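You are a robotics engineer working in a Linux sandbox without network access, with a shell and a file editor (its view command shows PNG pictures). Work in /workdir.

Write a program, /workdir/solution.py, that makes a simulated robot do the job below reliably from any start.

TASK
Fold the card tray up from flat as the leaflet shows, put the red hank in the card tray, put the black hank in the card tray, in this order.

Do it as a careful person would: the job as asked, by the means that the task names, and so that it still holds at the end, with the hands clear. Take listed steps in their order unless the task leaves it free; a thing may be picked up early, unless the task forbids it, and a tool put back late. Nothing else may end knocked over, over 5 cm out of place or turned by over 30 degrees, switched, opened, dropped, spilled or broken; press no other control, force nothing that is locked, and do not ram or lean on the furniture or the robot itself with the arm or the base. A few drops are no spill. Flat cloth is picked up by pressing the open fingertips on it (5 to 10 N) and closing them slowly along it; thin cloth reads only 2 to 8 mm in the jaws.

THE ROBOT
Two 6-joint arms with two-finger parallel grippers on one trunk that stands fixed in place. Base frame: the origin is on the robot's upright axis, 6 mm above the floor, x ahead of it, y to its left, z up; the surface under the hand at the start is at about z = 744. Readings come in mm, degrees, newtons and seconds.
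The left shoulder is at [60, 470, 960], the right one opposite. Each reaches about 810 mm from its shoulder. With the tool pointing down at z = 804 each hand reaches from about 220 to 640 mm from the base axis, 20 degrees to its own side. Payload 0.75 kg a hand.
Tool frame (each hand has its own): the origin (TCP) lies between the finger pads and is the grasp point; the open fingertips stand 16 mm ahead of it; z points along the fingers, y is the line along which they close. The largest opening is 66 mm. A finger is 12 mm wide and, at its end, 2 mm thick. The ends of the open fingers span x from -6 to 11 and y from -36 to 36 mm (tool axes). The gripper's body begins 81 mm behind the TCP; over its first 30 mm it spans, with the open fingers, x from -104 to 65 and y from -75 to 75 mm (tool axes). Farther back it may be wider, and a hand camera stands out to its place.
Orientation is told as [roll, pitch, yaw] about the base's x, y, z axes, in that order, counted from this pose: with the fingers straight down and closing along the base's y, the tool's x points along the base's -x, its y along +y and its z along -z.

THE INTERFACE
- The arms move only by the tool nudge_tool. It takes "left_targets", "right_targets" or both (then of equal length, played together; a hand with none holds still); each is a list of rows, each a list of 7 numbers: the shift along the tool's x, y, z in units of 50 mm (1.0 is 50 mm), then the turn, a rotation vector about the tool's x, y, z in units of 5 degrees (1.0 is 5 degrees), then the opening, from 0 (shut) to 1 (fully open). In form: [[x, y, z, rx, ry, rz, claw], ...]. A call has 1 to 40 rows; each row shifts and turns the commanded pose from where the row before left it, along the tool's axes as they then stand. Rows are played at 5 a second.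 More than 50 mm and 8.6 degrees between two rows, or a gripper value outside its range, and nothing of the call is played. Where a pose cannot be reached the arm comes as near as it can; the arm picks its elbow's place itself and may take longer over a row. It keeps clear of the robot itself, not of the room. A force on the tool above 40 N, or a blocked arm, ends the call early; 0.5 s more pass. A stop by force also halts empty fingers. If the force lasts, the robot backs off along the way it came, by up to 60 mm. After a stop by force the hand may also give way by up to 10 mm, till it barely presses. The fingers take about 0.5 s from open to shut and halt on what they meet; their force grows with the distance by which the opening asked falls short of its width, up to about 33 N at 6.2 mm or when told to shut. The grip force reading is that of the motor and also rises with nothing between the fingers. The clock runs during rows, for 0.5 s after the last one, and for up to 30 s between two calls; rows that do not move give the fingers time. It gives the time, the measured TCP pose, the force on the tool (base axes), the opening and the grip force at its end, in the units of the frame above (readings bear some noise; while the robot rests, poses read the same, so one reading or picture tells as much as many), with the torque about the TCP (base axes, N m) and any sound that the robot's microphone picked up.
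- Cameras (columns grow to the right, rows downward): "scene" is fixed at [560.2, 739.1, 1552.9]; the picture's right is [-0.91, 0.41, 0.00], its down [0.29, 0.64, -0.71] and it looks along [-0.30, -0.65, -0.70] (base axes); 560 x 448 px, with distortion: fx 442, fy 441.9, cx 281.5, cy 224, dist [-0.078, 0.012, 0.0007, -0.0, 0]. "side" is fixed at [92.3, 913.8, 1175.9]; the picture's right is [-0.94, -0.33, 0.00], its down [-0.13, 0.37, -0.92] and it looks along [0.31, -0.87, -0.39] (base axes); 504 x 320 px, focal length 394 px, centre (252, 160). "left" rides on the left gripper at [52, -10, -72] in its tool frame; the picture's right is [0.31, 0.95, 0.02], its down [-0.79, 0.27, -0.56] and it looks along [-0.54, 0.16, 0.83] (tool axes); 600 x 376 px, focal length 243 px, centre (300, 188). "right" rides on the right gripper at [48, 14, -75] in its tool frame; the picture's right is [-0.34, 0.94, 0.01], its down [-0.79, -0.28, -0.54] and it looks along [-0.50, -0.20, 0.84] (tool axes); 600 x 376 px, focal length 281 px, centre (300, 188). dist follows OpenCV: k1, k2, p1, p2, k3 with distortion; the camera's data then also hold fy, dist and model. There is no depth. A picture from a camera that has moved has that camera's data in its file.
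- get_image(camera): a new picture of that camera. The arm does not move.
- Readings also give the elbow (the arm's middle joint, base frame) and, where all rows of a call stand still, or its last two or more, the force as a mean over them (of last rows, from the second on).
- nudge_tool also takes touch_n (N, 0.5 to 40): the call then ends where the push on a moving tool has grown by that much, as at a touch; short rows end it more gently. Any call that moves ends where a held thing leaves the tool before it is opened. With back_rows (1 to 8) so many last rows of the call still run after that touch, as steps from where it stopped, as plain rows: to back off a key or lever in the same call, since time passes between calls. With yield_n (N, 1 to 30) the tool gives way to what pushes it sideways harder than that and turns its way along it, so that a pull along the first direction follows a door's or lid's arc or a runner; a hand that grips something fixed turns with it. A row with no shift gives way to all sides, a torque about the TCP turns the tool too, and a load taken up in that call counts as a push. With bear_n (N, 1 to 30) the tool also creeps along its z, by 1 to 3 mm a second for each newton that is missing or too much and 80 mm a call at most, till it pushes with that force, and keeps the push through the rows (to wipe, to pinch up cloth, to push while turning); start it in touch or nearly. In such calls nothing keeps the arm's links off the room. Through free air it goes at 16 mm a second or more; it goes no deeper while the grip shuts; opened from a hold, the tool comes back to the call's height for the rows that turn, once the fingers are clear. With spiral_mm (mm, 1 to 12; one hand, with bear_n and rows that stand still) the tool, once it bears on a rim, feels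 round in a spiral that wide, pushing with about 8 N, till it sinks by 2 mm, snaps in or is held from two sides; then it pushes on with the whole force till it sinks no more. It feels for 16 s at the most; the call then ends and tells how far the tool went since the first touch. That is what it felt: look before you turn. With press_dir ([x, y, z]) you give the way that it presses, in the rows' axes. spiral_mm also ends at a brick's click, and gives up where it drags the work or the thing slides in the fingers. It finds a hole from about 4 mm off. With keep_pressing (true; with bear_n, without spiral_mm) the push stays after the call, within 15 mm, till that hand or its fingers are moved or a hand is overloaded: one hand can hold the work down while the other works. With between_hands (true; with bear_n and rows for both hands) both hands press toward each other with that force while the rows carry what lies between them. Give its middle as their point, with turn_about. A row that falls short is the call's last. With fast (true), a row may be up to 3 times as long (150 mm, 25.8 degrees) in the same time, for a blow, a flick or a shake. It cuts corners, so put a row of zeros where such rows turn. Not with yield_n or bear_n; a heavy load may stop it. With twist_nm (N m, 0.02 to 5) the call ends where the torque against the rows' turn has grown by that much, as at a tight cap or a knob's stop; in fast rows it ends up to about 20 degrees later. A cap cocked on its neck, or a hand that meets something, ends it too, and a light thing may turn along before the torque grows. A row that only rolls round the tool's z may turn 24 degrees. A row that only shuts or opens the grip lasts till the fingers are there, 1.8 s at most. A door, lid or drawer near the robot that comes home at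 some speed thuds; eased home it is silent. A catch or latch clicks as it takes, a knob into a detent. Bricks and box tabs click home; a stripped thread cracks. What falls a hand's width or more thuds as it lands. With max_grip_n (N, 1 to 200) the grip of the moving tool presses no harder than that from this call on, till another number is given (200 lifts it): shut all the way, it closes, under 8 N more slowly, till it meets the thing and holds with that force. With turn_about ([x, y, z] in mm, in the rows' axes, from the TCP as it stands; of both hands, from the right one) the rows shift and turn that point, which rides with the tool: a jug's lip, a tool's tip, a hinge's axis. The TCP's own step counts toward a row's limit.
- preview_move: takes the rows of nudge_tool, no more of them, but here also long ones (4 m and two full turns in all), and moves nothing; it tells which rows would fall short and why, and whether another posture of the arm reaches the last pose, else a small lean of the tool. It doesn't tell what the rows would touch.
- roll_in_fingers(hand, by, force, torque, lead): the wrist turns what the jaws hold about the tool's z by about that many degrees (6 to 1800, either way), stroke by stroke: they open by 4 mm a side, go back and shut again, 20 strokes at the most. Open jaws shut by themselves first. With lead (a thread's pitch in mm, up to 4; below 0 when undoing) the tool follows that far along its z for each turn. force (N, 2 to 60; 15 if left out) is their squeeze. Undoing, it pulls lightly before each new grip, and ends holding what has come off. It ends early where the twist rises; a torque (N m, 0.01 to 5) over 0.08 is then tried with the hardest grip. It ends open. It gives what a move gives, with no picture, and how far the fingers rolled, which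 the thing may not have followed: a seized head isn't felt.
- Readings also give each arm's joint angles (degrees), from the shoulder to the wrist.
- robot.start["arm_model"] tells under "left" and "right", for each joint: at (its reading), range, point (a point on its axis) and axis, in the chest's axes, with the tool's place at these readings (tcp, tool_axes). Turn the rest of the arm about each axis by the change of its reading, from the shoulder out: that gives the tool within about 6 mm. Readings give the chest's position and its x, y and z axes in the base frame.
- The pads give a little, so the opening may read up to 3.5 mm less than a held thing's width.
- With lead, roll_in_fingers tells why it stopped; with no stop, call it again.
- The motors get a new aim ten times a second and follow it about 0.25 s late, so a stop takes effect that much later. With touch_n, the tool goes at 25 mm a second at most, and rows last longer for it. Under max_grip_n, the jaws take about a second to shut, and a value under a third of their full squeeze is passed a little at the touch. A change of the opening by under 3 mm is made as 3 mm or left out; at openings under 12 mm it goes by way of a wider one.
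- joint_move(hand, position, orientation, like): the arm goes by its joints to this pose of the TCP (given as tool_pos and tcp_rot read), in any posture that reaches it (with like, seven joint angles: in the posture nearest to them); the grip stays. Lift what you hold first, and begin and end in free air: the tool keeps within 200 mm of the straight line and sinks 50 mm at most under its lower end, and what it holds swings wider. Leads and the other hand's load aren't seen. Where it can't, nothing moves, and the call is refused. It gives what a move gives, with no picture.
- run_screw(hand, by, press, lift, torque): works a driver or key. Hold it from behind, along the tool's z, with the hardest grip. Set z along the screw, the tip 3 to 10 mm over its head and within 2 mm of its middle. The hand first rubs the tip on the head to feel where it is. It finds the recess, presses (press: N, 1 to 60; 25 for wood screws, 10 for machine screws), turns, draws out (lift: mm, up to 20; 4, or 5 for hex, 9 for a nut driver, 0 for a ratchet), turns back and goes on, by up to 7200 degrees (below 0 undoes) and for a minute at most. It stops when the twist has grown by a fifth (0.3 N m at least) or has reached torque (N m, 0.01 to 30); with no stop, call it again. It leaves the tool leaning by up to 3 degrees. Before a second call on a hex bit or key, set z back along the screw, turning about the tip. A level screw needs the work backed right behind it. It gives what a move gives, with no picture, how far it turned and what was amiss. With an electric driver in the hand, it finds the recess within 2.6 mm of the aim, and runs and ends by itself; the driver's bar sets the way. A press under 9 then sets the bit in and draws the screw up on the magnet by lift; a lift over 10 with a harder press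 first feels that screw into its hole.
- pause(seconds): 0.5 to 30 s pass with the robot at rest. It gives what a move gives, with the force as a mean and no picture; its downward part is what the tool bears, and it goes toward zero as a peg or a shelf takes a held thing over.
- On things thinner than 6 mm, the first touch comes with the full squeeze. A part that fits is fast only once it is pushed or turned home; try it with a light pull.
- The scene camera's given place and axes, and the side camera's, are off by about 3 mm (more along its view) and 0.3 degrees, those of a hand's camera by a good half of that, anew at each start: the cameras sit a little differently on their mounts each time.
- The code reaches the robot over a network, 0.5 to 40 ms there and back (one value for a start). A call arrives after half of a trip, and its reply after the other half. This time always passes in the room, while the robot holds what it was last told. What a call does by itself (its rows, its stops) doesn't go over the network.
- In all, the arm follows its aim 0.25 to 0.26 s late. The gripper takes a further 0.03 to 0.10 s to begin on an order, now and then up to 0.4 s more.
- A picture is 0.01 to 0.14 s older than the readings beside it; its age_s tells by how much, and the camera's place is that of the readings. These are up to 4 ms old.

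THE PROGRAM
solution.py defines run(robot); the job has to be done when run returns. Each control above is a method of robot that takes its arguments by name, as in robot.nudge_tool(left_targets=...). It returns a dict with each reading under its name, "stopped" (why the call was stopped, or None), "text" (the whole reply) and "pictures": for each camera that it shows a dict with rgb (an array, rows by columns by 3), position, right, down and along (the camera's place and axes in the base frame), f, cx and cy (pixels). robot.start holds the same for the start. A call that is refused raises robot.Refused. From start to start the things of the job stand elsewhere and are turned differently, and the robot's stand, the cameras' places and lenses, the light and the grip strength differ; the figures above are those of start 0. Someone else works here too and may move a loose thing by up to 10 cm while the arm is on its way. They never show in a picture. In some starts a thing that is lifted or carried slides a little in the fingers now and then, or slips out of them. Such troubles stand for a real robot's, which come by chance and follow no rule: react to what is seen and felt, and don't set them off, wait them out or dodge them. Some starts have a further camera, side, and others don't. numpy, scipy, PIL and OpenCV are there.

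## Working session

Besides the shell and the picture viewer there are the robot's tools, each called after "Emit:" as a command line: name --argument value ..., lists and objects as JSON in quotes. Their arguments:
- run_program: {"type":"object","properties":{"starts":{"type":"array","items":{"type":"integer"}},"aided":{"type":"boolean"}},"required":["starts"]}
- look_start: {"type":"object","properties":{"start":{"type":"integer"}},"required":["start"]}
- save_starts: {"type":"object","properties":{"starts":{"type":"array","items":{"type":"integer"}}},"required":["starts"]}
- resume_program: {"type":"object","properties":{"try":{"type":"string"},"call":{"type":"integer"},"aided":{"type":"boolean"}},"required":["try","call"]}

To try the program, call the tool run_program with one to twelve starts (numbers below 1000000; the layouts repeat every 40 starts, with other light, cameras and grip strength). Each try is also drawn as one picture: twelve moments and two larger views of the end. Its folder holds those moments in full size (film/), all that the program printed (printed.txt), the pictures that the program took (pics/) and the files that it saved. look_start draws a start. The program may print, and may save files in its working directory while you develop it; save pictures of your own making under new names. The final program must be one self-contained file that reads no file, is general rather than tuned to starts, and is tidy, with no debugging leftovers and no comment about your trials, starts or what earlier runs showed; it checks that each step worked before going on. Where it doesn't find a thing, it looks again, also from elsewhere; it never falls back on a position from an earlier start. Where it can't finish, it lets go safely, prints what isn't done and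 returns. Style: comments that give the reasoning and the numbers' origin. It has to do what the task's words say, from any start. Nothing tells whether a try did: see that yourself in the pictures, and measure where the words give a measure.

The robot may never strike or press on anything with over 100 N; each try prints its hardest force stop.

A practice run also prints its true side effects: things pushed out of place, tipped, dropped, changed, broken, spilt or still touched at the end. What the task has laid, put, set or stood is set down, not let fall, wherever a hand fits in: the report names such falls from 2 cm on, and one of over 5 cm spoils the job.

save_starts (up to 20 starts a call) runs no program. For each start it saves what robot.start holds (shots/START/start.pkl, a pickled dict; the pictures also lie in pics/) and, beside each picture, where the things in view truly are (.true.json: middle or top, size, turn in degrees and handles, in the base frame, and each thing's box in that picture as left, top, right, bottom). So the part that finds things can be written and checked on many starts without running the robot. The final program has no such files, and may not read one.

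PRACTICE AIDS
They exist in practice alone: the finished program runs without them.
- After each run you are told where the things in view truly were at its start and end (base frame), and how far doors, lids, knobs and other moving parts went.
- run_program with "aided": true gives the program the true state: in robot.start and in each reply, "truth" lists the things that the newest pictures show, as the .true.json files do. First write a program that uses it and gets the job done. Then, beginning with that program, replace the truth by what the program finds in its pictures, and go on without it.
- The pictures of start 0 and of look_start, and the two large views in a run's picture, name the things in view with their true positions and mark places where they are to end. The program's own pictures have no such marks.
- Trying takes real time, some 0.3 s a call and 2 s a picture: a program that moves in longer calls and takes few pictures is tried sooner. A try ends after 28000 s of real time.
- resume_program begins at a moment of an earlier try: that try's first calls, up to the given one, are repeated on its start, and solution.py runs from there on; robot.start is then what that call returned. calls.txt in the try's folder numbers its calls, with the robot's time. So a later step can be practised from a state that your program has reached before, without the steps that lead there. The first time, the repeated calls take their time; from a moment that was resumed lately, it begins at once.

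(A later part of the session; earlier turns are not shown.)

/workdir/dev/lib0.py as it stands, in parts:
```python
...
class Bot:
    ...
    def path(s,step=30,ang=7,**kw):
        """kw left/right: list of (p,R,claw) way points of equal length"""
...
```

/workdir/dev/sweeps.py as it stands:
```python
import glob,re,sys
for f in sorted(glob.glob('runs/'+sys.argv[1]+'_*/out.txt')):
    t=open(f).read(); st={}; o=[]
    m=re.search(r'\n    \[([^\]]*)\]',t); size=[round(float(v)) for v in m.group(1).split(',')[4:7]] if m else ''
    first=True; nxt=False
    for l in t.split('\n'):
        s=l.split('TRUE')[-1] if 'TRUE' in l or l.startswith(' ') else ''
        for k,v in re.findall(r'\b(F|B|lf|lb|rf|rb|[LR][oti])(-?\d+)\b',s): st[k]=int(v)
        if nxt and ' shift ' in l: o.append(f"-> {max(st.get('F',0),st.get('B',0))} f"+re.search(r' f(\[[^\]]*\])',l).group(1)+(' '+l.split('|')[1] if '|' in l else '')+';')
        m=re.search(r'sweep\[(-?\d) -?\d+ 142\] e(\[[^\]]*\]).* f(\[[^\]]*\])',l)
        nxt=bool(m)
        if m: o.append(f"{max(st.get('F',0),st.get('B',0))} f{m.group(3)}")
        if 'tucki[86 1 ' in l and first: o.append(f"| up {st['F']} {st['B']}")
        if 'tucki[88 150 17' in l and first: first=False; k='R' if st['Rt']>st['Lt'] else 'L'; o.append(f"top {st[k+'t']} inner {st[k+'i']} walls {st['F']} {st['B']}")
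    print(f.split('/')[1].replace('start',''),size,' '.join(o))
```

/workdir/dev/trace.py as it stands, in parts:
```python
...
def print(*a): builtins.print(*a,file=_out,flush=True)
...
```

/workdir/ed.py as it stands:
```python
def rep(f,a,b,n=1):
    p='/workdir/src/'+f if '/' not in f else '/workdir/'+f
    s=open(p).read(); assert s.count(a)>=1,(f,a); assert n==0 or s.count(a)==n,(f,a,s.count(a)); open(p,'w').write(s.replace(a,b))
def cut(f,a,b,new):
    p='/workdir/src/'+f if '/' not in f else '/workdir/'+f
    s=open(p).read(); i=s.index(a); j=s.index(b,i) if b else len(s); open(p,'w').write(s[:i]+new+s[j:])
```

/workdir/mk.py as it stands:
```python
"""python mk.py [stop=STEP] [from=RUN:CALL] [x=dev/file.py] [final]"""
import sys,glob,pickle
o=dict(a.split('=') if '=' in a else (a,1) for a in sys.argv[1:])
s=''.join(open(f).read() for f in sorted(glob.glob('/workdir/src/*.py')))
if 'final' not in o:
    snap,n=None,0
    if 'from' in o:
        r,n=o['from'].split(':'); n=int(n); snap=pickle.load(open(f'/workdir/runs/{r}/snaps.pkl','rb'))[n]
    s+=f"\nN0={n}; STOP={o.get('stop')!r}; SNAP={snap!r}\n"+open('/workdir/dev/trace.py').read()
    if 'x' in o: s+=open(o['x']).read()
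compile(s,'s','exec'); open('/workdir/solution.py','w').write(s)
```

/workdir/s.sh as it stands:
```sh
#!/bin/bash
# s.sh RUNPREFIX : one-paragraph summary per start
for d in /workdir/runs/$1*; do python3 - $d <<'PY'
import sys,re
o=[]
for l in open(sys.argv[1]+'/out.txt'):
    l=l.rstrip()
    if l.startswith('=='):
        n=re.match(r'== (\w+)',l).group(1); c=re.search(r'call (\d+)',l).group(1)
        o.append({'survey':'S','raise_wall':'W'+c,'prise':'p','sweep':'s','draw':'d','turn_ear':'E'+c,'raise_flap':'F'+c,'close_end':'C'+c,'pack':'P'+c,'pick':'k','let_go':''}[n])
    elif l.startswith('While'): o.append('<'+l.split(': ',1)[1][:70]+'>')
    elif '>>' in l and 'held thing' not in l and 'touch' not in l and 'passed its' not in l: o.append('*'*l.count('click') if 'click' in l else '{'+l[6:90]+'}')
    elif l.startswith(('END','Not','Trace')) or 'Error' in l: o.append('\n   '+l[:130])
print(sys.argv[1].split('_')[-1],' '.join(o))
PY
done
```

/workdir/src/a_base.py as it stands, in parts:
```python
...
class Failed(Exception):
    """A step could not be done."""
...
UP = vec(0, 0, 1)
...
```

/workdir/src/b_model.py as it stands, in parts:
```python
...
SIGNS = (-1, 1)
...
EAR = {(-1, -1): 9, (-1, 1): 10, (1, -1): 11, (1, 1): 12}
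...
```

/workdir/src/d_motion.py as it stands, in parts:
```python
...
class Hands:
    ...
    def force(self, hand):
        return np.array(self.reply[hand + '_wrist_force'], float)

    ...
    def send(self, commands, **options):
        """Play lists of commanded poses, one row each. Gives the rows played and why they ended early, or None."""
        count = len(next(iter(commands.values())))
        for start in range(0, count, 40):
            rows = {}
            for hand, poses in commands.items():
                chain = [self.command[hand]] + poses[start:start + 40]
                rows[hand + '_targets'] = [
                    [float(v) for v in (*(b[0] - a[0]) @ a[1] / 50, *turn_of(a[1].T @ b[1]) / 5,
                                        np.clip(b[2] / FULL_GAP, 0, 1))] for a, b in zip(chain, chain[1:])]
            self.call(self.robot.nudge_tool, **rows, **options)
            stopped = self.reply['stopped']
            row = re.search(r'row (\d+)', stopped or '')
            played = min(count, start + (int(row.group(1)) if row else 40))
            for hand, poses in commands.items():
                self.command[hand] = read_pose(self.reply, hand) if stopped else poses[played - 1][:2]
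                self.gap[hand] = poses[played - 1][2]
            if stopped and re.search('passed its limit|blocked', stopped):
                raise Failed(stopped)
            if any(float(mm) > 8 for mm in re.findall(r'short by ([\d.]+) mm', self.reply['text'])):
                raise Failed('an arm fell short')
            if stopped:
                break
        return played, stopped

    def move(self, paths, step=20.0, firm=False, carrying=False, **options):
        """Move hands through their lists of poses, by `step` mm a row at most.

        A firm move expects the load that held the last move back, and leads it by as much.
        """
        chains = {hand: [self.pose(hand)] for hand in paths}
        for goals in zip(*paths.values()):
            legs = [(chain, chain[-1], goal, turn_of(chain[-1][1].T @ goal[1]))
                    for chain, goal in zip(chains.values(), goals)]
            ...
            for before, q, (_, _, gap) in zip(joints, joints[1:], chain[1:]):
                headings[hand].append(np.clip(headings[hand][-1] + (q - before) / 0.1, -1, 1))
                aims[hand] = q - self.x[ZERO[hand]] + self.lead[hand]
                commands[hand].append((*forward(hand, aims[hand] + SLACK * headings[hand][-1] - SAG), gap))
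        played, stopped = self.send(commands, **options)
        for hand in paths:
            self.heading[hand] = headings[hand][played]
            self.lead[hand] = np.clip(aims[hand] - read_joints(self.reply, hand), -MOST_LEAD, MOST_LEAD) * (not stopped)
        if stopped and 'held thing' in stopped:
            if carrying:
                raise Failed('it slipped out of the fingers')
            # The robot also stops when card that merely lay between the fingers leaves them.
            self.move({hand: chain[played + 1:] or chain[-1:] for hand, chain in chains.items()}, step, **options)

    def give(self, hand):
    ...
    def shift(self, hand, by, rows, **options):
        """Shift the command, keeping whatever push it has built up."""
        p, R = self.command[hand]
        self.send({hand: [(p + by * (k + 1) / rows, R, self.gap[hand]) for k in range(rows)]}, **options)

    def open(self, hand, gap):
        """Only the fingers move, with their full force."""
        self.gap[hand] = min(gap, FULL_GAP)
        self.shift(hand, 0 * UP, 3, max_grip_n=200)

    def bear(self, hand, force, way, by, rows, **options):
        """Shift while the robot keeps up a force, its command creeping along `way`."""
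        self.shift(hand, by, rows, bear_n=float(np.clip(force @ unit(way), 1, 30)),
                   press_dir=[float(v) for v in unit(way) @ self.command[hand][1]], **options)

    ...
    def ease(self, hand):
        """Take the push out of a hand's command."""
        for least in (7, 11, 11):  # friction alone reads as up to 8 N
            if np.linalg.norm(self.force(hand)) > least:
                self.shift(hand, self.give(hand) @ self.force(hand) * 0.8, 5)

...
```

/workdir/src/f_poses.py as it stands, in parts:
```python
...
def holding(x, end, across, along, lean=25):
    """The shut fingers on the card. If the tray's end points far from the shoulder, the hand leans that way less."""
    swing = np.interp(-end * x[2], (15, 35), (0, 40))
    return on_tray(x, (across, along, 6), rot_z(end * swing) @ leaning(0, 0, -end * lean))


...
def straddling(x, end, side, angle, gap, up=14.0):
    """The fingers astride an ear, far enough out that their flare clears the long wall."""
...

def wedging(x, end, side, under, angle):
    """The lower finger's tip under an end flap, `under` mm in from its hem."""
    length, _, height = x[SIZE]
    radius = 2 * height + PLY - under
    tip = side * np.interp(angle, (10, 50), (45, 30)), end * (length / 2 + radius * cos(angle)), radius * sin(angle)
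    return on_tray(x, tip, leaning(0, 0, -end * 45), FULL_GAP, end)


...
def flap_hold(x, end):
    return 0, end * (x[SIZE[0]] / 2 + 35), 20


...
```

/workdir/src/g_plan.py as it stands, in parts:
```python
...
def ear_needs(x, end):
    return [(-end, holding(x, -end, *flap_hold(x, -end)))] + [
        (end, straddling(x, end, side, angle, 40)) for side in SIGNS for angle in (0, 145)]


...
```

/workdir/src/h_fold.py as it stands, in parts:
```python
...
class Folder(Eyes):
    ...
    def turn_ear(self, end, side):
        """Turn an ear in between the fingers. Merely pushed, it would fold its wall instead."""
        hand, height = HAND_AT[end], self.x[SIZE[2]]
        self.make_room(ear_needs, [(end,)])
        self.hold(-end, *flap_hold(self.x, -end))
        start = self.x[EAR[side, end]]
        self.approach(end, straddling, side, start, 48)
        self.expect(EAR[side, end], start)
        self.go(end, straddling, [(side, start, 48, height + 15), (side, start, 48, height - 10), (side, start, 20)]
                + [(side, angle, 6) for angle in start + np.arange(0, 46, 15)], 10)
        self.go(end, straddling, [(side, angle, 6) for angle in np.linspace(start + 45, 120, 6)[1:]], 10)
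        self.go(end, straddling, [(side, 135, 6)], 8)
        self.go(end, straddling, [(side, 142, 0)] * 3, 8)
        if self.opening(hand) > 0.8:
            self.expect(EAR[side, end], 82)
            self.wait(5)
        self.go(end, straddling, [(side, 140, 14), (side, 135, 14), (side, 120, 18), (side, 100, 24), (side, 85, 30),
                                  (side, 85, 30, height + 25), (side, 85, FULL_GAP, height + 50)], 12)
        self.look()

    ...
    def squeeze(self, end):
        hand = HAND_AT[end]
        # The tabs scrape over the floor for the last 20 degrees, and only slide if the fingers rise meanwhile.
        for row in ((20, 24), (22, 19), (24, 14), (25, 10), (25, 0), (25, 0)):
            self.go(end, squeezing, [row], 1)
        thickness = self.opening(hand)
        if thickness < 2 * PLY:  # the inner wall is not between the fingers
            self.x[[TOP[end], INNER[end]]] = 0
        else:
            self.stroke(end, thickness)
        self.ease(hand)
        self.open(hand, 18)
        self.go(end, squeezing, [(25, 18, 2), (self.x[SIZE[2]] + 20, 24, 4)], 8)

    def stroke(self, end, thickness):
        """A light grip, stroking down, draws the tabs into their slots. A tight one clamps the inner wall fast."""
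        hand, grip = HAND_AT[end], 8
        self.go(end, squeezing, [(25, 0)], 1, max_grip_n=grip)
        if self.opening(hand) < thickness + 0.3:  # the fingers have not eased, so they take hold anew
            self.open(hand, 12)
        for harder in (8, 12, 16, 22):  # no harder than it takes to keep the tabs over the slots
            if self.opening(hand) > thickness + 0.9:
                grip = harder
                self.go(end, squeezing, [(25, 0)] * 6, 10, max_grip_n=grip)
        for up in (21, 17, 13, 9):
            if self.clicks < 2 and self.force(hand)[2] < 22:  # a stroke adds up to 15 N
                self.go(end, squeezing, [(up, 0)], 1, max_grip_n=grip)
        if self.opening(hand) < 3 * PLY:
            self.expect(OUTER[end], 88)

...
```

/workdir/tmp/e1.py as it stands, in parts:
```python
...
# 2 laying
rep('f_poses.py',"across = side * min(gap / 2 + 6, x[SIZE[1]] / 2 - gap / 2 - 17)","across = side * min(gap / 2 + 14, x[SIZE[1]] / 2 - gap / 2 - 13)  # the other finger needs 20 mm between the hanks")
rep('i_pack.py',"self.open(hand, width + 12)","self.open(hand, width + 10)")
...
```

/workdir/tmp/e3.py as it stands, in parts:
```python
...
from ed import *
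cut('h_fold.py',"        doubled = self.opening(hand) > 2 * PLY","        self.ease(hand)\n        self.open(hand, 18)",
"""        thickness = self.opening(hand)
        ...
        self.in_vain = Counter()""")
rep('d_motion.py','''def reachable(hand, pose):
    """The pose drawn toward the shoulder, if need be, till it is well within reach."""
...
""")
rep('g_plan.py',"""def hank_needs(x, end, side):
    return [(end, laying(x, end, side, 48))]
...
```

```bash
cd /workdir; bash s.sh 071; python dev/sweeps.py 071; for s in 104 98; do grep -n -B9 -A1 "passed its limit at 4. N (the readings are from after the stop); the commanded pose is now the me" runs/071_start$s/out.txt | cut -c1-170 | head -12; done; mkdir -p bak071; cp src/*.py bak071/
```

```text
start104 S W31 p p p p p <the edge of the long wall would not lift>  W153 p p p p p <the edge of the long wall would not lift>  W258 p p s W349 d p s E435 E460 E475 E500 F515 F538 C560 <stopped in row 2 (left hand): the force on the tool passed its limit a>  C625 ** C668 ** P724 k P759 k 
   END call 796 t=1159 real=1646 F89 B89 lf90 lb90 rf90 rb90 Lo90 Lt83 Li96 Ro90 Rt84 Ri96 |391,-14 y14
start113 S W31 p s W103 d p p p s E225 E250 E265 E290 F305 F328 C350 ** C427 ** P481 k <the red hank is not between the fingers>  P509 k P545 k 
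   END call 581 t=911 real=1281 F89 B89 lf90 lb90 rf90 rb90 Lo90 Lt84 Li96 Ro90 Rt83 Ri96 |384,14 y-11
start117 S W31 p p s W119 d p p s E221 d E259 {265 ['left hand out of reach, : row 1 (row 1: joint 2 at its end (1 is at the should} E273 {279 ['left hand out of reach, : row 1 (row 1: joint 2 at its end (1 is at the should} E287 {293 ['left hand out of reach, : row 1 (row 1: the arm is stretched; short by 6.0 mm } E301 E317 d E355 F371 F394 C416 ** C496 d ** P568 k P603 d k 
   END call 653 t=963 real=1336 F89 B89 lf90 lb90 rf90 rb90 Lo90 Lt83 Li96 Ro90 Rt84 Ri95 |434,-23 y-1
start123 S W31 p s W102 d p {131 ['left hand out of reach, : row 8 (row 8: joint 2 at its end (1 is at the should} p s E209 d E247 E262 d E300 F315 d F352 C374 ** C449 d ** P518 k P553 d k 
   END call 603 t=950 real=1300 F89 B89 lf90 lb90 rf90 rb90 Lo90 Lt84 Li96 Ro90 Rt84 Ri95 |445,-34 y4
start126 S W31 p p p s W138 d p p s E242 E266 E281 E306 F321 F344 C366 ** C444 C491 ** P540 k P575 k 
   END call 612 t=950 real=1339 F91 B89 lf90 lb90 rf90 rb90 Lo90 Lt83 Li96 Ro90 Rt83 Ri96 |387,-17 y9
start203 S W31 p p s W126 d p p s E234 d E272 E287 d E325 F340 d F377 C399 d ** C491 d ** P560 k <the red hank is not between the fingers>  P588 k P623 d k 
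   END call 672 t=1022 real=1374 F89 B89 lf90 lb90 rf90 rb90 Lo90 Lt84 Li96 Ro90 Rt84 Ri96 |442,-31 y2
start86 S W31 p p p s W138 d p p s E241 E265 E280 E305 F320 F343 C365 ** C440 ** P496 k P532 k 
   END call 567 t=875 real=1240 F89 B89 lf90 lb90 rf90 rb90 Lo90 Lt82 Li97 Ro90 Rt84 Ri96 |370,-36 y1
start89 S W31 p p s W120 d p p s E220 E245 E260 E285 F300 F323 C345 ** C422 ** P479 k P514 k 
   END call 550 t=838 real=1175 F89 B89 lf90 lb90 rf90 rb90 Lo90 Lt84 Li96 Ro90 Rt84 Ri95 |394,-4 y-1
start95 S W31 p p s W125 p p p s E234 E258 E273 E298 F313 F336 d C372 ** C448 ** P501 k P538 k 
   END call 573 t=888 real=1301 F89 B89 lf90 lb90 rf90 rb90 Lo90 Lt84 Li96 Ro90 Rt84 Ri96 |395,11 y2
start98 S W31 p p s W115 d p p s E222 d E260 E275 E300 F315 F338 C360 ** <stopped in row 1 (left hand): the force on the tool passed its limit a>  C430 C469 ** P531 k P566 k 
   END call 604 t=927 real=1290 F89 B89 lf90 lb90 rf90 rb90 Lo90 Lt83 Li96 Ro90 Rt84 Ri95 |337,-79 y2
071_104 [213, 149, 56] 143 f[2 1 12] -> 144 f[2 -1 11]; 144 f[-12 -6 11] -> 146 f[-9 -6 10]; | up 86 84 top 100 inner 18 walls 86 86
071_113 [223, 141, 63] 142 f[-9 1 7] -> 145 f[-4 -1 11]; 140 f[7 5 6] -> 144 f[5 6 10]; | up 84 84 top 98 inner 31 walls 86 86
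071_117 [198, 149, 54] 139 f[-9 1 7] -> 145 f[1 -5 13]; 142 f[5 3 10] -> 147 f[5 3 14]; | up 85 87 top 96 inner 40 walls 86 87
071_123 [197, 152, 63] 141 f[-9 -4 7] -> 146 f[1 3 11]; 141 f[2 0 11] -> 144 f[3 -2 12]; | up 85 86 top 100 inner 31 walls 86 86
071_126 [229, 136, 57] 138 f[-9 -2 6] -> 142 f[-4 -0 8]; 142 f[5 -4 10] -> 146 f[5 -6 12]; | up 82 86 top 99 inner 24 walls 86 86
071_203 [196, 152, 63] 140 f[-12 -7 8] -> 145 f[-5 -1 14]; 139 f[4 -2 6] -> 143 f[2 0 12]; | up 84 85 top 94 inner 48 walls 86 87
071_86 [229, 136, 57] 139 f[-9 -3 8] -> 142 f[-5 -2 10]; 143 f[4 1 13] -> 144 f[5 -2 10]; | up 83 84 top 92 inner 52 walls 86 86
071_89 [238, 152, 55] 140 f[-9 -4 10] -> 144 f[-7 -3 10]; 142 f[1 -2 13] -> 143 f[2 -1 13]; | up 84 84 top 94 inner 45 walls 86 86
071_95 [239, 155, 61] 143 f[-6 -3 11] -> 145 f[-4 -1 10]; 141 f[6 -3 9] -> 146 f[5 -3 12]; | up 85 86 top 98 inner 28 walls 86 86
071_98 [206, 152, 54] 141 f[4 -2 12] -> 144 f[6 -0 11]; 143 f[-5 -2 11] -> 144 f[-4 -1 10]; | up 84 84 top 99 inner 17 walls 86 86
385- 604 r tucki[88 150 17 1] e[1 2 5] [11 -98 49] f[-8 -2 12] g19.0 Lo44 Rt100 Ri18
386- 606 r tucki[89 150 44 1] e[1 -3 -7] [11 -95 16] f[-4 1 4] g30.4 lf84 lb84 Rt99 Ri57
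387- 607 r squee[20 24] e[-0 1 -3] [10 -95 17] f[5 4 -0] g25.2 Rt98 Ri60
388- 608 r squee[22 19] e[-2 1 -5] [8 -97 17] f[7 6 -2] g23.2 Ro89 Rt96 Ri64 |388,-16 y13
389- 609 r squee[24 14] e[-5 -1 -6] [4 -102 18] f[2 6 -3] g16.4 lb83 Rt77 Ri93 |386,-17 y12
390- 610 r squee[25 10] e[-4 -0 -3] [5 -104 22] f[4 6 -8] g12.6 lf83 Ro90 Rt71 Ri104 |387,-17 y13 t1
391- 611 r squee[25 0] e[-0 -1 3] [9 -104 28] f[2 4 -8] g8.6 Rt70 Ri110 |389,-16 y14 t2
392- 612 r squee[25 0] e[1 0 4] [11 -103 29] f[1 4 -8] g8.6 |390,-16 y14 t3
393- 613 r squee[25 0] e[2 0 1] [12 -103 26] f[3 5 -7] g8.6 |390,-15 y14 t2
394:   >> 614 ['stopped in row 2 (left hand): the force on the tool passed its limit at 40 N (the readings are from after the stop); the commanded pose is now the mea']
395- 614 r shift [13 -104 26] f[2 1 1] g11.6 Ri108 |390,-15 y14
396:While trying to close the right end: stopped in row 2 (left hand): the force on the tool passed its limit at 40 N (the readings are from after the stop); the commande
245- 411 r squee[22 19] e[-2 1 -1] [8 -94 21] f[5 5 -7] g21.0 Rt97 Ri63 |339,-80 y1
246- 412 r squee[24 14] e[-3 1 -3] [7 -96 21] f[4 4 -8] g17.8 Rt86 Ri78 |338,-80 y1
247-   >> 413 ['stopped in row 6 (right hand): the held thing left the tool; the commanded pose is now the measured one']
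248- 414 r squee[25 10] e[1 -1 -6] [11 -101 19] f[1 1 2] g10.1 Ro90 Rt80 Ri100
249-   >> 415 ['heard: click, click']
250- 415 r squee[25 0] e[-1 -2 -6] [9 -102 19] f[5 4 -10] g8.4 F87 B87 Rt81 |337,-81 y0
251- 416 r squee[25 0] e[-2 -3 -3] [7 -103 22] f[2 0 -11] g8.4 Rt80 |337,-82 y0 t1
252- 417 r squee[25 0] e[0 -1 0] [10 -101 25] f[3 -1 -8] g8.8 |338,-81 y1 t2
253- 418 r shift [11 -100 24] f[3 2 -7] g8.8 |339,-81 y1 t1
254:   >> 419 ['stopped in row 1 (left hand): the force on the tool passed its limit at 40 N (the readings are from after the stop); the commanded pose is now the mea']
255- 419 r shift [12 -100 26] f[-1 1 1] g17.8 Ri99 |338,-80 y1
256:While trying to close the right end: stopped in row 1 (left hand): the force on the tool passed its limit at 40 N (the readings are from after the stop); the commande
```

```bash
cd /workdir && awk '/== turn_ear.* call 259/{p=1} /call 317/{p=0} p' runs/071_start117/out.txt | cut -c1-175 | grep -v "135 6\|85 66"
```

```text
== turn_ear[1 1] call 259 t=374 real=524
room ear_needs (1,) [9]
look 264 [0.98] [451 34 -4] F78 B88 lf82 lb-17 rf-12 rb-15  TRUE F82 B88 lf82 lb-16 rf-12 rb-16 |445,33 y-5
   >> 265 ['left hand out of reach, : row 1 (row 1: joint 2 at its end (1 is at the shoulder); short by 6.0 mm and 1.0 degrees)']
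 265 l strad[1 28 6] e[34 7 69] [87 150 86] f[-2 1 2] g47.8 
 266 l strad[1 120 6] e[-3 4 -9] [26 74 5] f[-5 2 1] g5.7 
 268 l strad[1 142 0] e[1 -1 1] [43 53 15] f[-5 3 0] g0.0 
look 273 [0.98] [451 33 -4] F79 B86 lf82 lb-17 rf-12 rb-17  TRUE F82 B88 lf82 lb-16 rf-12 rb-16 |445,33 y-5
== turn_ear[1 1] call 273 t=395 real=558
room ear_needs (1,) [8]
look 278 [0.97] [452 33 -4] F77 B86 lf82 lb-16 rf-12 rb-15  TRUE F82 B88 lf82 lb-16 rf-12 rb-16 |445,33 y-5
   >> 279 ['left hand out of reach, : row 1 (row 1: joint 2 at its end (1 is at the shoulder); short by 6.0 mm and 1.0 degrees)']
 279 l strad[1 28 6] e[29 5 54] [81 147 71] f[2 -2 -2] g47.8 
 280 l strad[1 120 6] e[1 3 6] [30 72 20] f[-5 4 0] g5.7 
 282 l strad[1 142 0] e[-1 0 0] [42 54 14] f[-6 4 1] g0.0 
look 287 [0.98] [451 33 -4] F78 B86 lf82 lb-17 rf-12 rb-16  TRUE F82 B88 lf82 lb-16 rf-12 rb-16 |445,33 y-5
== turn_ear[1 1] call 287 t=415 real=590
room ear_needs (1,) [8]
look 292 [0.97] [452 34 -4] F77 B87 lf82 lb-17 rf-12 rb-16  TRUE F82 B88 lf82 lb-16 rf-12 rb-16 |445,33 y-5
   >> 293 ['left hand out of reach, : row 1 (row 1: the arm is stretched; short by 6.0 mm and 1.0 degrees)']
 293 l strad[1 28 6] e[31 5 53] [84 148 69] f[-1 2 -2] g47.6 
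 294 l strad[1 120 6] e[2 2 7] [32 72 21] f[-5 4 0] g5.5 
 296 l strad[1 142 0] e[1 -2 -0] [43 53 14] f[1 -0 1] g0.0 
look 301 [0.98] [452 33 -4] F78 B87 lf82 lb-17 rf-13 rb-16  TRUE F82 B88 lf82 lb-16 rf-12 rb-16 |445,33 y-5
== turn_ear[1 1] call 301 t=436 real=624
room ear_needs (1,) [8]
look 306 [0.97] [452 34 -4] F78 B87 lf82 lb-17 rf-13 rb-15  TRUE F82 B88 lf82 lb-16 rf-12 rb-16 |445,33 y-5
   >> 307 ['stopped in row 13 (left hand): the held thing left the tool; the commanded pose is now the measured one']
 308 l strad[1 28 6] e[-1 4 -9] [51 146 7] f[7 -4 -1] g5.7 B80 lb27 |445,33 y-4
 309 l strad[1 120 6] e[0 2 3] [30 71 17] f[-2 2 1] g5.7 B78 lb115
 311 l strad[1 142 0] e[-1 -2 -2] [41 53 12] f[-4 5 0] g2.9 B82 lb139
look 317 [0.98] [451 33 -4] F78 B81 lf82 lb82 rf-13 rb-16  TRUE F82 B82 lf82 lb81 rf-12 rb-16 |445,33 y-4
```

```bash
cd /workdir && ls runs/071_start117; grep -E "^ *(264|265|266)\b" runs/071_start117/calls.txt | cut -c1-600; grep -h "out of reach" runs/0[4-7]*/out.txt | sed 's/^ *>> [0-9]* //' | cut -c1-330 | sed 's/[0-9.]\+/N/g' | sort | uniq -c | sort -rn | head; grep -h -A1 "out of reach" runs/0[5-7]*/out.txt | cut -c1-230 | grep -v '^--' | tail -24
```

```text
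calls.txt
film
film.png
log.pkl
out.txt
pics
printed.txt
snaps.pkl
solution.py
264 380.5 s get_image
265 381.3 s nudge_tool
266 386.9 s nudge_tool
      8 ['right hand out of reach, : row N (row N: joint N at its end (N is at the shoulder); short by N mm and N degrees)']
      7 ['left hand out of reach, : row N (row N: joint N at its end (N is at the shoulder); short by N mm and N degrees)']
      6 ["left hand out of reach, approached as far as the arm can: row N (row N: the arm would meet the robot's body; short by N mm and N degrees)"]
      1 ['right hand out of reach, : row N (row N: the arm is stretched; short by N mm and N degrees)']
      1 ['left hand out of reach, approached as far as the arm can: row N (row N: the arm would meet the other arm; short by N mm and N degrees)']
      1 ['left hand out of reach, : row N (row N: the arm is stretched; short by N mm and N degrees)']
   >> 542 ['right hand out of reach, : row 5 (row 5: joint 6 at its end (1 is at the shoulder); short by 2.0 mm and 3.0 degrees)']
   >> 543 ['right hand out of reach, : row 1 (row 1: joint 6 at its end (1 is at the shoulder); short by 3.0 mm and 4.0 degrees)']
 544 r shift [121 -390 85] f[3 -0 0] g0.0 
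   >> 568 ['right hand out of reach, : row 6 (row 6: joint 6 at its end (1 is at the shoulder); short by 2.0 mm and 5.0 degrees)']
   >> 569 ['right hand out of reach, : row 1 (row 1: joint 6 at its end (1 is at the shoulder); short by 2.0 mm and 4.0 degrees)']
 570 r shift [123 -392 88] f[4 1 -1] g0.0 
   >> 594 ['right hand out of reach, : row 6 (row 6: joint 6 at its end (1 is at the shoulder); short by 1.0 mm and 4.0 degrees)']
   >> 595 ['right hand out of reach, : row 1 (row 1: joint 6 at its end (1 is at the shoulder); short by 2.0 mm and 4.0 degrees)']
 596 r shift [124 -391 87] f[2 1 -1] g0.0 
   >> 620 ['right hand out of reach, : row 6 (row 6: joint 6 at its end (1 is at the shoulder); short by 1.0 mm and 4.0 degrees)']
   >> 621 ['right hand out of reach, : row 1 (row 1: joint 6 at its end (1 is at the shoulder); short by 2.0 mm and 4.0 degrees)']
 622 r shift [126 -391 86] f[3 0 -1] g0.0 
   >> 524 ['right hand out of reach, : row 2 (row 2: the arm is stretched; short by 8.0 mm and 0.0 degrees)']
spot 528 black ('[360 -2]', 92) ('[364 4 762]', 96.0, 0)
   >> 132 ['left hand out of reach, : row 7 (row 7: joint 2 at its end (1 is at the shoulder); short by 12.0 mm and 0.0 degrees)']
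 132 l prisi[1 70 14 8] e[3 -5 34] [123 68 51] f[-8 6 4] g65.8 
   >> 265 ['left hand out of reach, : row 1 (row 1: joint 2 at its end (1 is at the shoulder); short by 6.0 mm and 1.0 degrees)']
 265 l strad[1 28 6] e[34 7 69] [87 150 86] f[-2 1 2] g47.8 
   >> 279 ['left hand out of reach, : row 1 (row 1: joint 2 at its end (1 is at the shoulder); short by 6.0 mm and 1.0 degrees)']
 279 l strad[1 28 6] e[29 5 54] [81 147 71] f[2 -2 -2] g47.8 
   >> 293 ['left hand out of reach, : row 1 (row 1: the arm is stretched; short by 6.0 mm and 1.0 degrees)']
 293 l strad[1 28 6] e[31 5 53] [84 148 69] f[-1 2 -2] g47.6 
   >> 131 ['left hand out of reach, : row 8 (row 8: joint 2 at its end (1 is at the shoulder); short by 7.0 mm and 0.0 degrees)']
 131 l prisi[1 70 14 8] e[2 -1 12] [122 72 29] f[-7 5 4] g65.9 
```

```bash
cd /workdir && python - <<'EOF'
import sys
sys.path.insert(0,'/workdir')
from ed import *
rep('h_fold.py','''        start = self.x[EAR[side, end]]
''','''        start = ear_entry(self.x, end, side)
''')
rep('f_poses.py','''def wedging(x, end, side, under, angle):''','''def ear_entry(x, end, side):
    """The angle at which the open fingers go down over an ear. They span one that is bent back by 12 degrees."""
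    angle = x[EAR[side, end]]
    return angle - np.clip(angle, -12, 0)


def wedging(x, end, side, under, angle):''')
rep('g_plan.py','''    return [(-end, holding(x, -end, *flap_hold(x, -end)))] + [
        (end, straddling(x, end, side, angle, 40)) for side in SIGNS for angle in (0, 145)]''','''    turns = [(side, angle) for side in SIGNS for angle in (min(0, ear_entry(x, end, side)), 145)]
    return [(-end, holding(x, -end, *flap_hold(x, -end)))] + [(end, straddling(x, end, *turn, 40)) for turn in turns]''')
rep('d_motion.py','''            stopped = self.reply['stopped']
            row = re.search''','''            short = re.search(r'row \\d+.*?short by ([\\d.]+) mm', self.reply['text'])  # such a row is the call's last
            stopped = self.reply['stopped'] or (short and short.group())
            row = re.search''')
rep('d_motion.py','''            if any(float(mm) > 8 for mm in re.findall(r'short by ([\\d.]+) mm', self.reply['text'])):
''','''            if short and float(short.group(1)) > 8:
''')
rep('d_motion.py','''    def move(self, paths, step=20.0, firm=False, carrying=False, **options):''','''    def move(self, paths, step=20.0, firm=False, carrying=False, goes=8, **options):''')
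rep('d_motion.py','''        if stopped and 'held thing' in stopped:
            if carrying:
                raise Failed('it slipped out of the fingers')
            # The robot also stops when card that merely lay between the fingers leaves them.
            self.move({hand: chain[played + 1:] or chain[-1:] for hand, chain in chains.items()}, step, **options)
''','''        slipped, short = ('held thing' in stopped, 'short by' in stopped) if stopped else (False, False)
        if slipped and carrying:
            raise Failed('it slipped out of the fingers')
        # The robot also stops when card that merely lay between the fingers leaves them, and where a row falls
        # a little short. The rest of the way is then still to be gone.
        if slipped or (short and any(chain[played + 1:] for chain in chains.values())):
            if goes == 1:
                raise Failed('an arm keeps stopping')
            remaining = {hand: chain[played + 1:] or chain[-1:] for hand, chain in chains.items()}
            self.move(remaining, step, carrying=carrying, goes=goes - 1, **options)
''')
EOF
awk 'length>120{print FILENAME": "FNR}' src/*.py; sed -n '/def send/,/def give/p' src/d_motion.py; python - <<'EOF'
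import re
t="left hand out of reach, approached as far as the arm can: row 7 (row 7: joint 2 at its end (1 is at the shoulder); short by 6.0 mm and 1.0 degrees)"
m=re.search(r'row \d+.*?short by ([\d.]+) mm', t); print(m.group(), m.group(1))
EOF
python mk.py && echo built
```

```text
    def send(self, commands, **options):
        """Play lists of commanded poses, one row each. Gives the rows played and why they ended early, or None."""
        count = len(next(iter(commands.values())))
        for start in range(0, count, 40):
            rows = {}
            for hand, poses in commands.items():
                chain = [self.command[hand]] + poses[start:start + 40]
                rows[hand + '_targets'] = [
                    [float(v) for v in (*(b[0] - a[0]) @ a[1] / 50, *turn_of(a[1].T @ b[1]) / 5,
                                        np.clip(b[2] / FULL_GAP, 0, 1))] for a, b in zip(chain, chain[1:])]
            self.call(self.robot.nudge_tool, **rows, **options)
            short = re.search(r'row \d+.*?short by ([\d.]+) mm', self.reply['text'])  # such a row is the call's last
            stopped = self.reply['stopped'] or (short and short.group())
            row = re.search(r'row (\d+)', stopped or '')
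            played = min(count, start + (int(row.group(1)) if row else 40))
            for hand, poses in commands.items():
                self.command[hand] = read_pose(self.reply, hand) if stopped else poses[played - 1][:2]
                self.gap[hand] = poses[played - 1][2]
            if stopped and re.search('passed its limit|blocked', stopped):
                raise Failed(stopped)
            if short and float(short.group(1)) > 8:
                raise Failed('an arm fell short')
            if stopped:
                break
        return played, stopped

    def move(self, paths, step=20.0, firm=False, carrying=False, goes=8, **options):
        """Move hands through their lists of poses, by `step` mm a row at most.

        A firm move expects the load that held the last move back, and leads it by as much.
        """
        chains = {hand: [self.pose(hand)] for hand in paths}
        for goals in zip(*paths.values()):
            legs = [(chain, chain[-1], goal, turn_of(chain[-1][1].T @ goal[1]))
                    for chain, goal in zip(chains.values(), goals)]
            rows = 1 + int(max(max(np.linalg.norm(b[0] - a[0]) / step, np.linalg.norm(turn) / 5)
                               for _, a, b, turn in legs))
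            for chain, a, b, turn in legs:
                chain += [(a[0] + t * (b[0] - a[0]), a[1] @ rot(t * turn), a[2] + t * (b[2] - a[2]))
                          for t in np.arange(1, rows + 1) / rows]
        commands, headings, aims = {}, {}, {}
        for hand, chain in chains.items():
            joints = [inverse(hand, *chain[0][:2])[0]] + [joints_for(hand, pose) for pose in chain[1:]]
            if not firm:
                self.command[hand], self.lead[hand] = self.rest(hand), np.zeros(6)
            commands[hand], headings[hand] = [], [self.heading[hand]]
            for before, q, (_, _, gap) in zip(joints, joints[1:], chain[1:]):
                headings[hand].append(np.clip(headings[hand][-1] + (q - before) / 0.1, -1, 1))
                aims[hand] = q - self.x[ZERO[hand]] + self.lead[hand]
                commands[hand].append((*forward(hand, aims[hand] + SLACK * headings[hand][-1] - SAG), gap))
        played, stopped = self.send(commands, **options)
        for hand in paths:
            self.heading[hand] = headings[hand][played]
            self.lead[hand] = np.clip(aims[hand] - read_joints(self.reply, hand), -MOST_LEAD, MOST_LEAD) * (not stopped)
        slipped, short = ('held thing' in stopped, 'short by' in stopped) if stopped else (False, False)
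        if slipped and carrying:
            raise Failed('it slipped out of the fingers')
        # The robot also stops when card that merely lay between the fingers leaves them, and where a row falls
        # a little short. The rest of the way is then still to be gone.
        if slipped or (short and any(chain[played + 1:] for chain in chains.values())):
            if goes == 1:
                raise Failed('an arm keeps stopping')
            remaining = {hand: chain[played + 1:] or chain[-1:] for hand, chain in chains.items()}
            self.move(remaining, step, carrying=carrying, goes=goes - 1, **options)

    def give(self, hand):
row 7 (row 7: joint 2 at its end (1 is at the shoulder); short by 6.0 mm 6.0
built
```

```bash
cd /workdir && python - <<'EOF'
import sys
sys.path.insert(0,'/workdir')
from ed import *
rep('h_fold.py','''        self.ease(hand)
        self.open(hand, 18)
''','''        self.ease(hand)
        self.release(hand, 18)
''')
rep('h_fold.py','''            self.open(hand, 12)
''','''            self.release(hand, 12)
''')
rep('d_motion.py','''    def bear(self, hand, force, way, by, rows, **options):''','''    def release(self, hand, gap):
        """Open the fingers, but first set down what they have lifted: its fall would jolt the other hand."""
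        for _ in range(3):
            if self.force(hand)[2] < -5:
                self.shift(hand, -3 * UP, 3)
        self.open(hand, gap)

    def bear(self, hand, force, way, by, rows, **options):''')
EOF
python mk.py && echo built
```

```text
built
```

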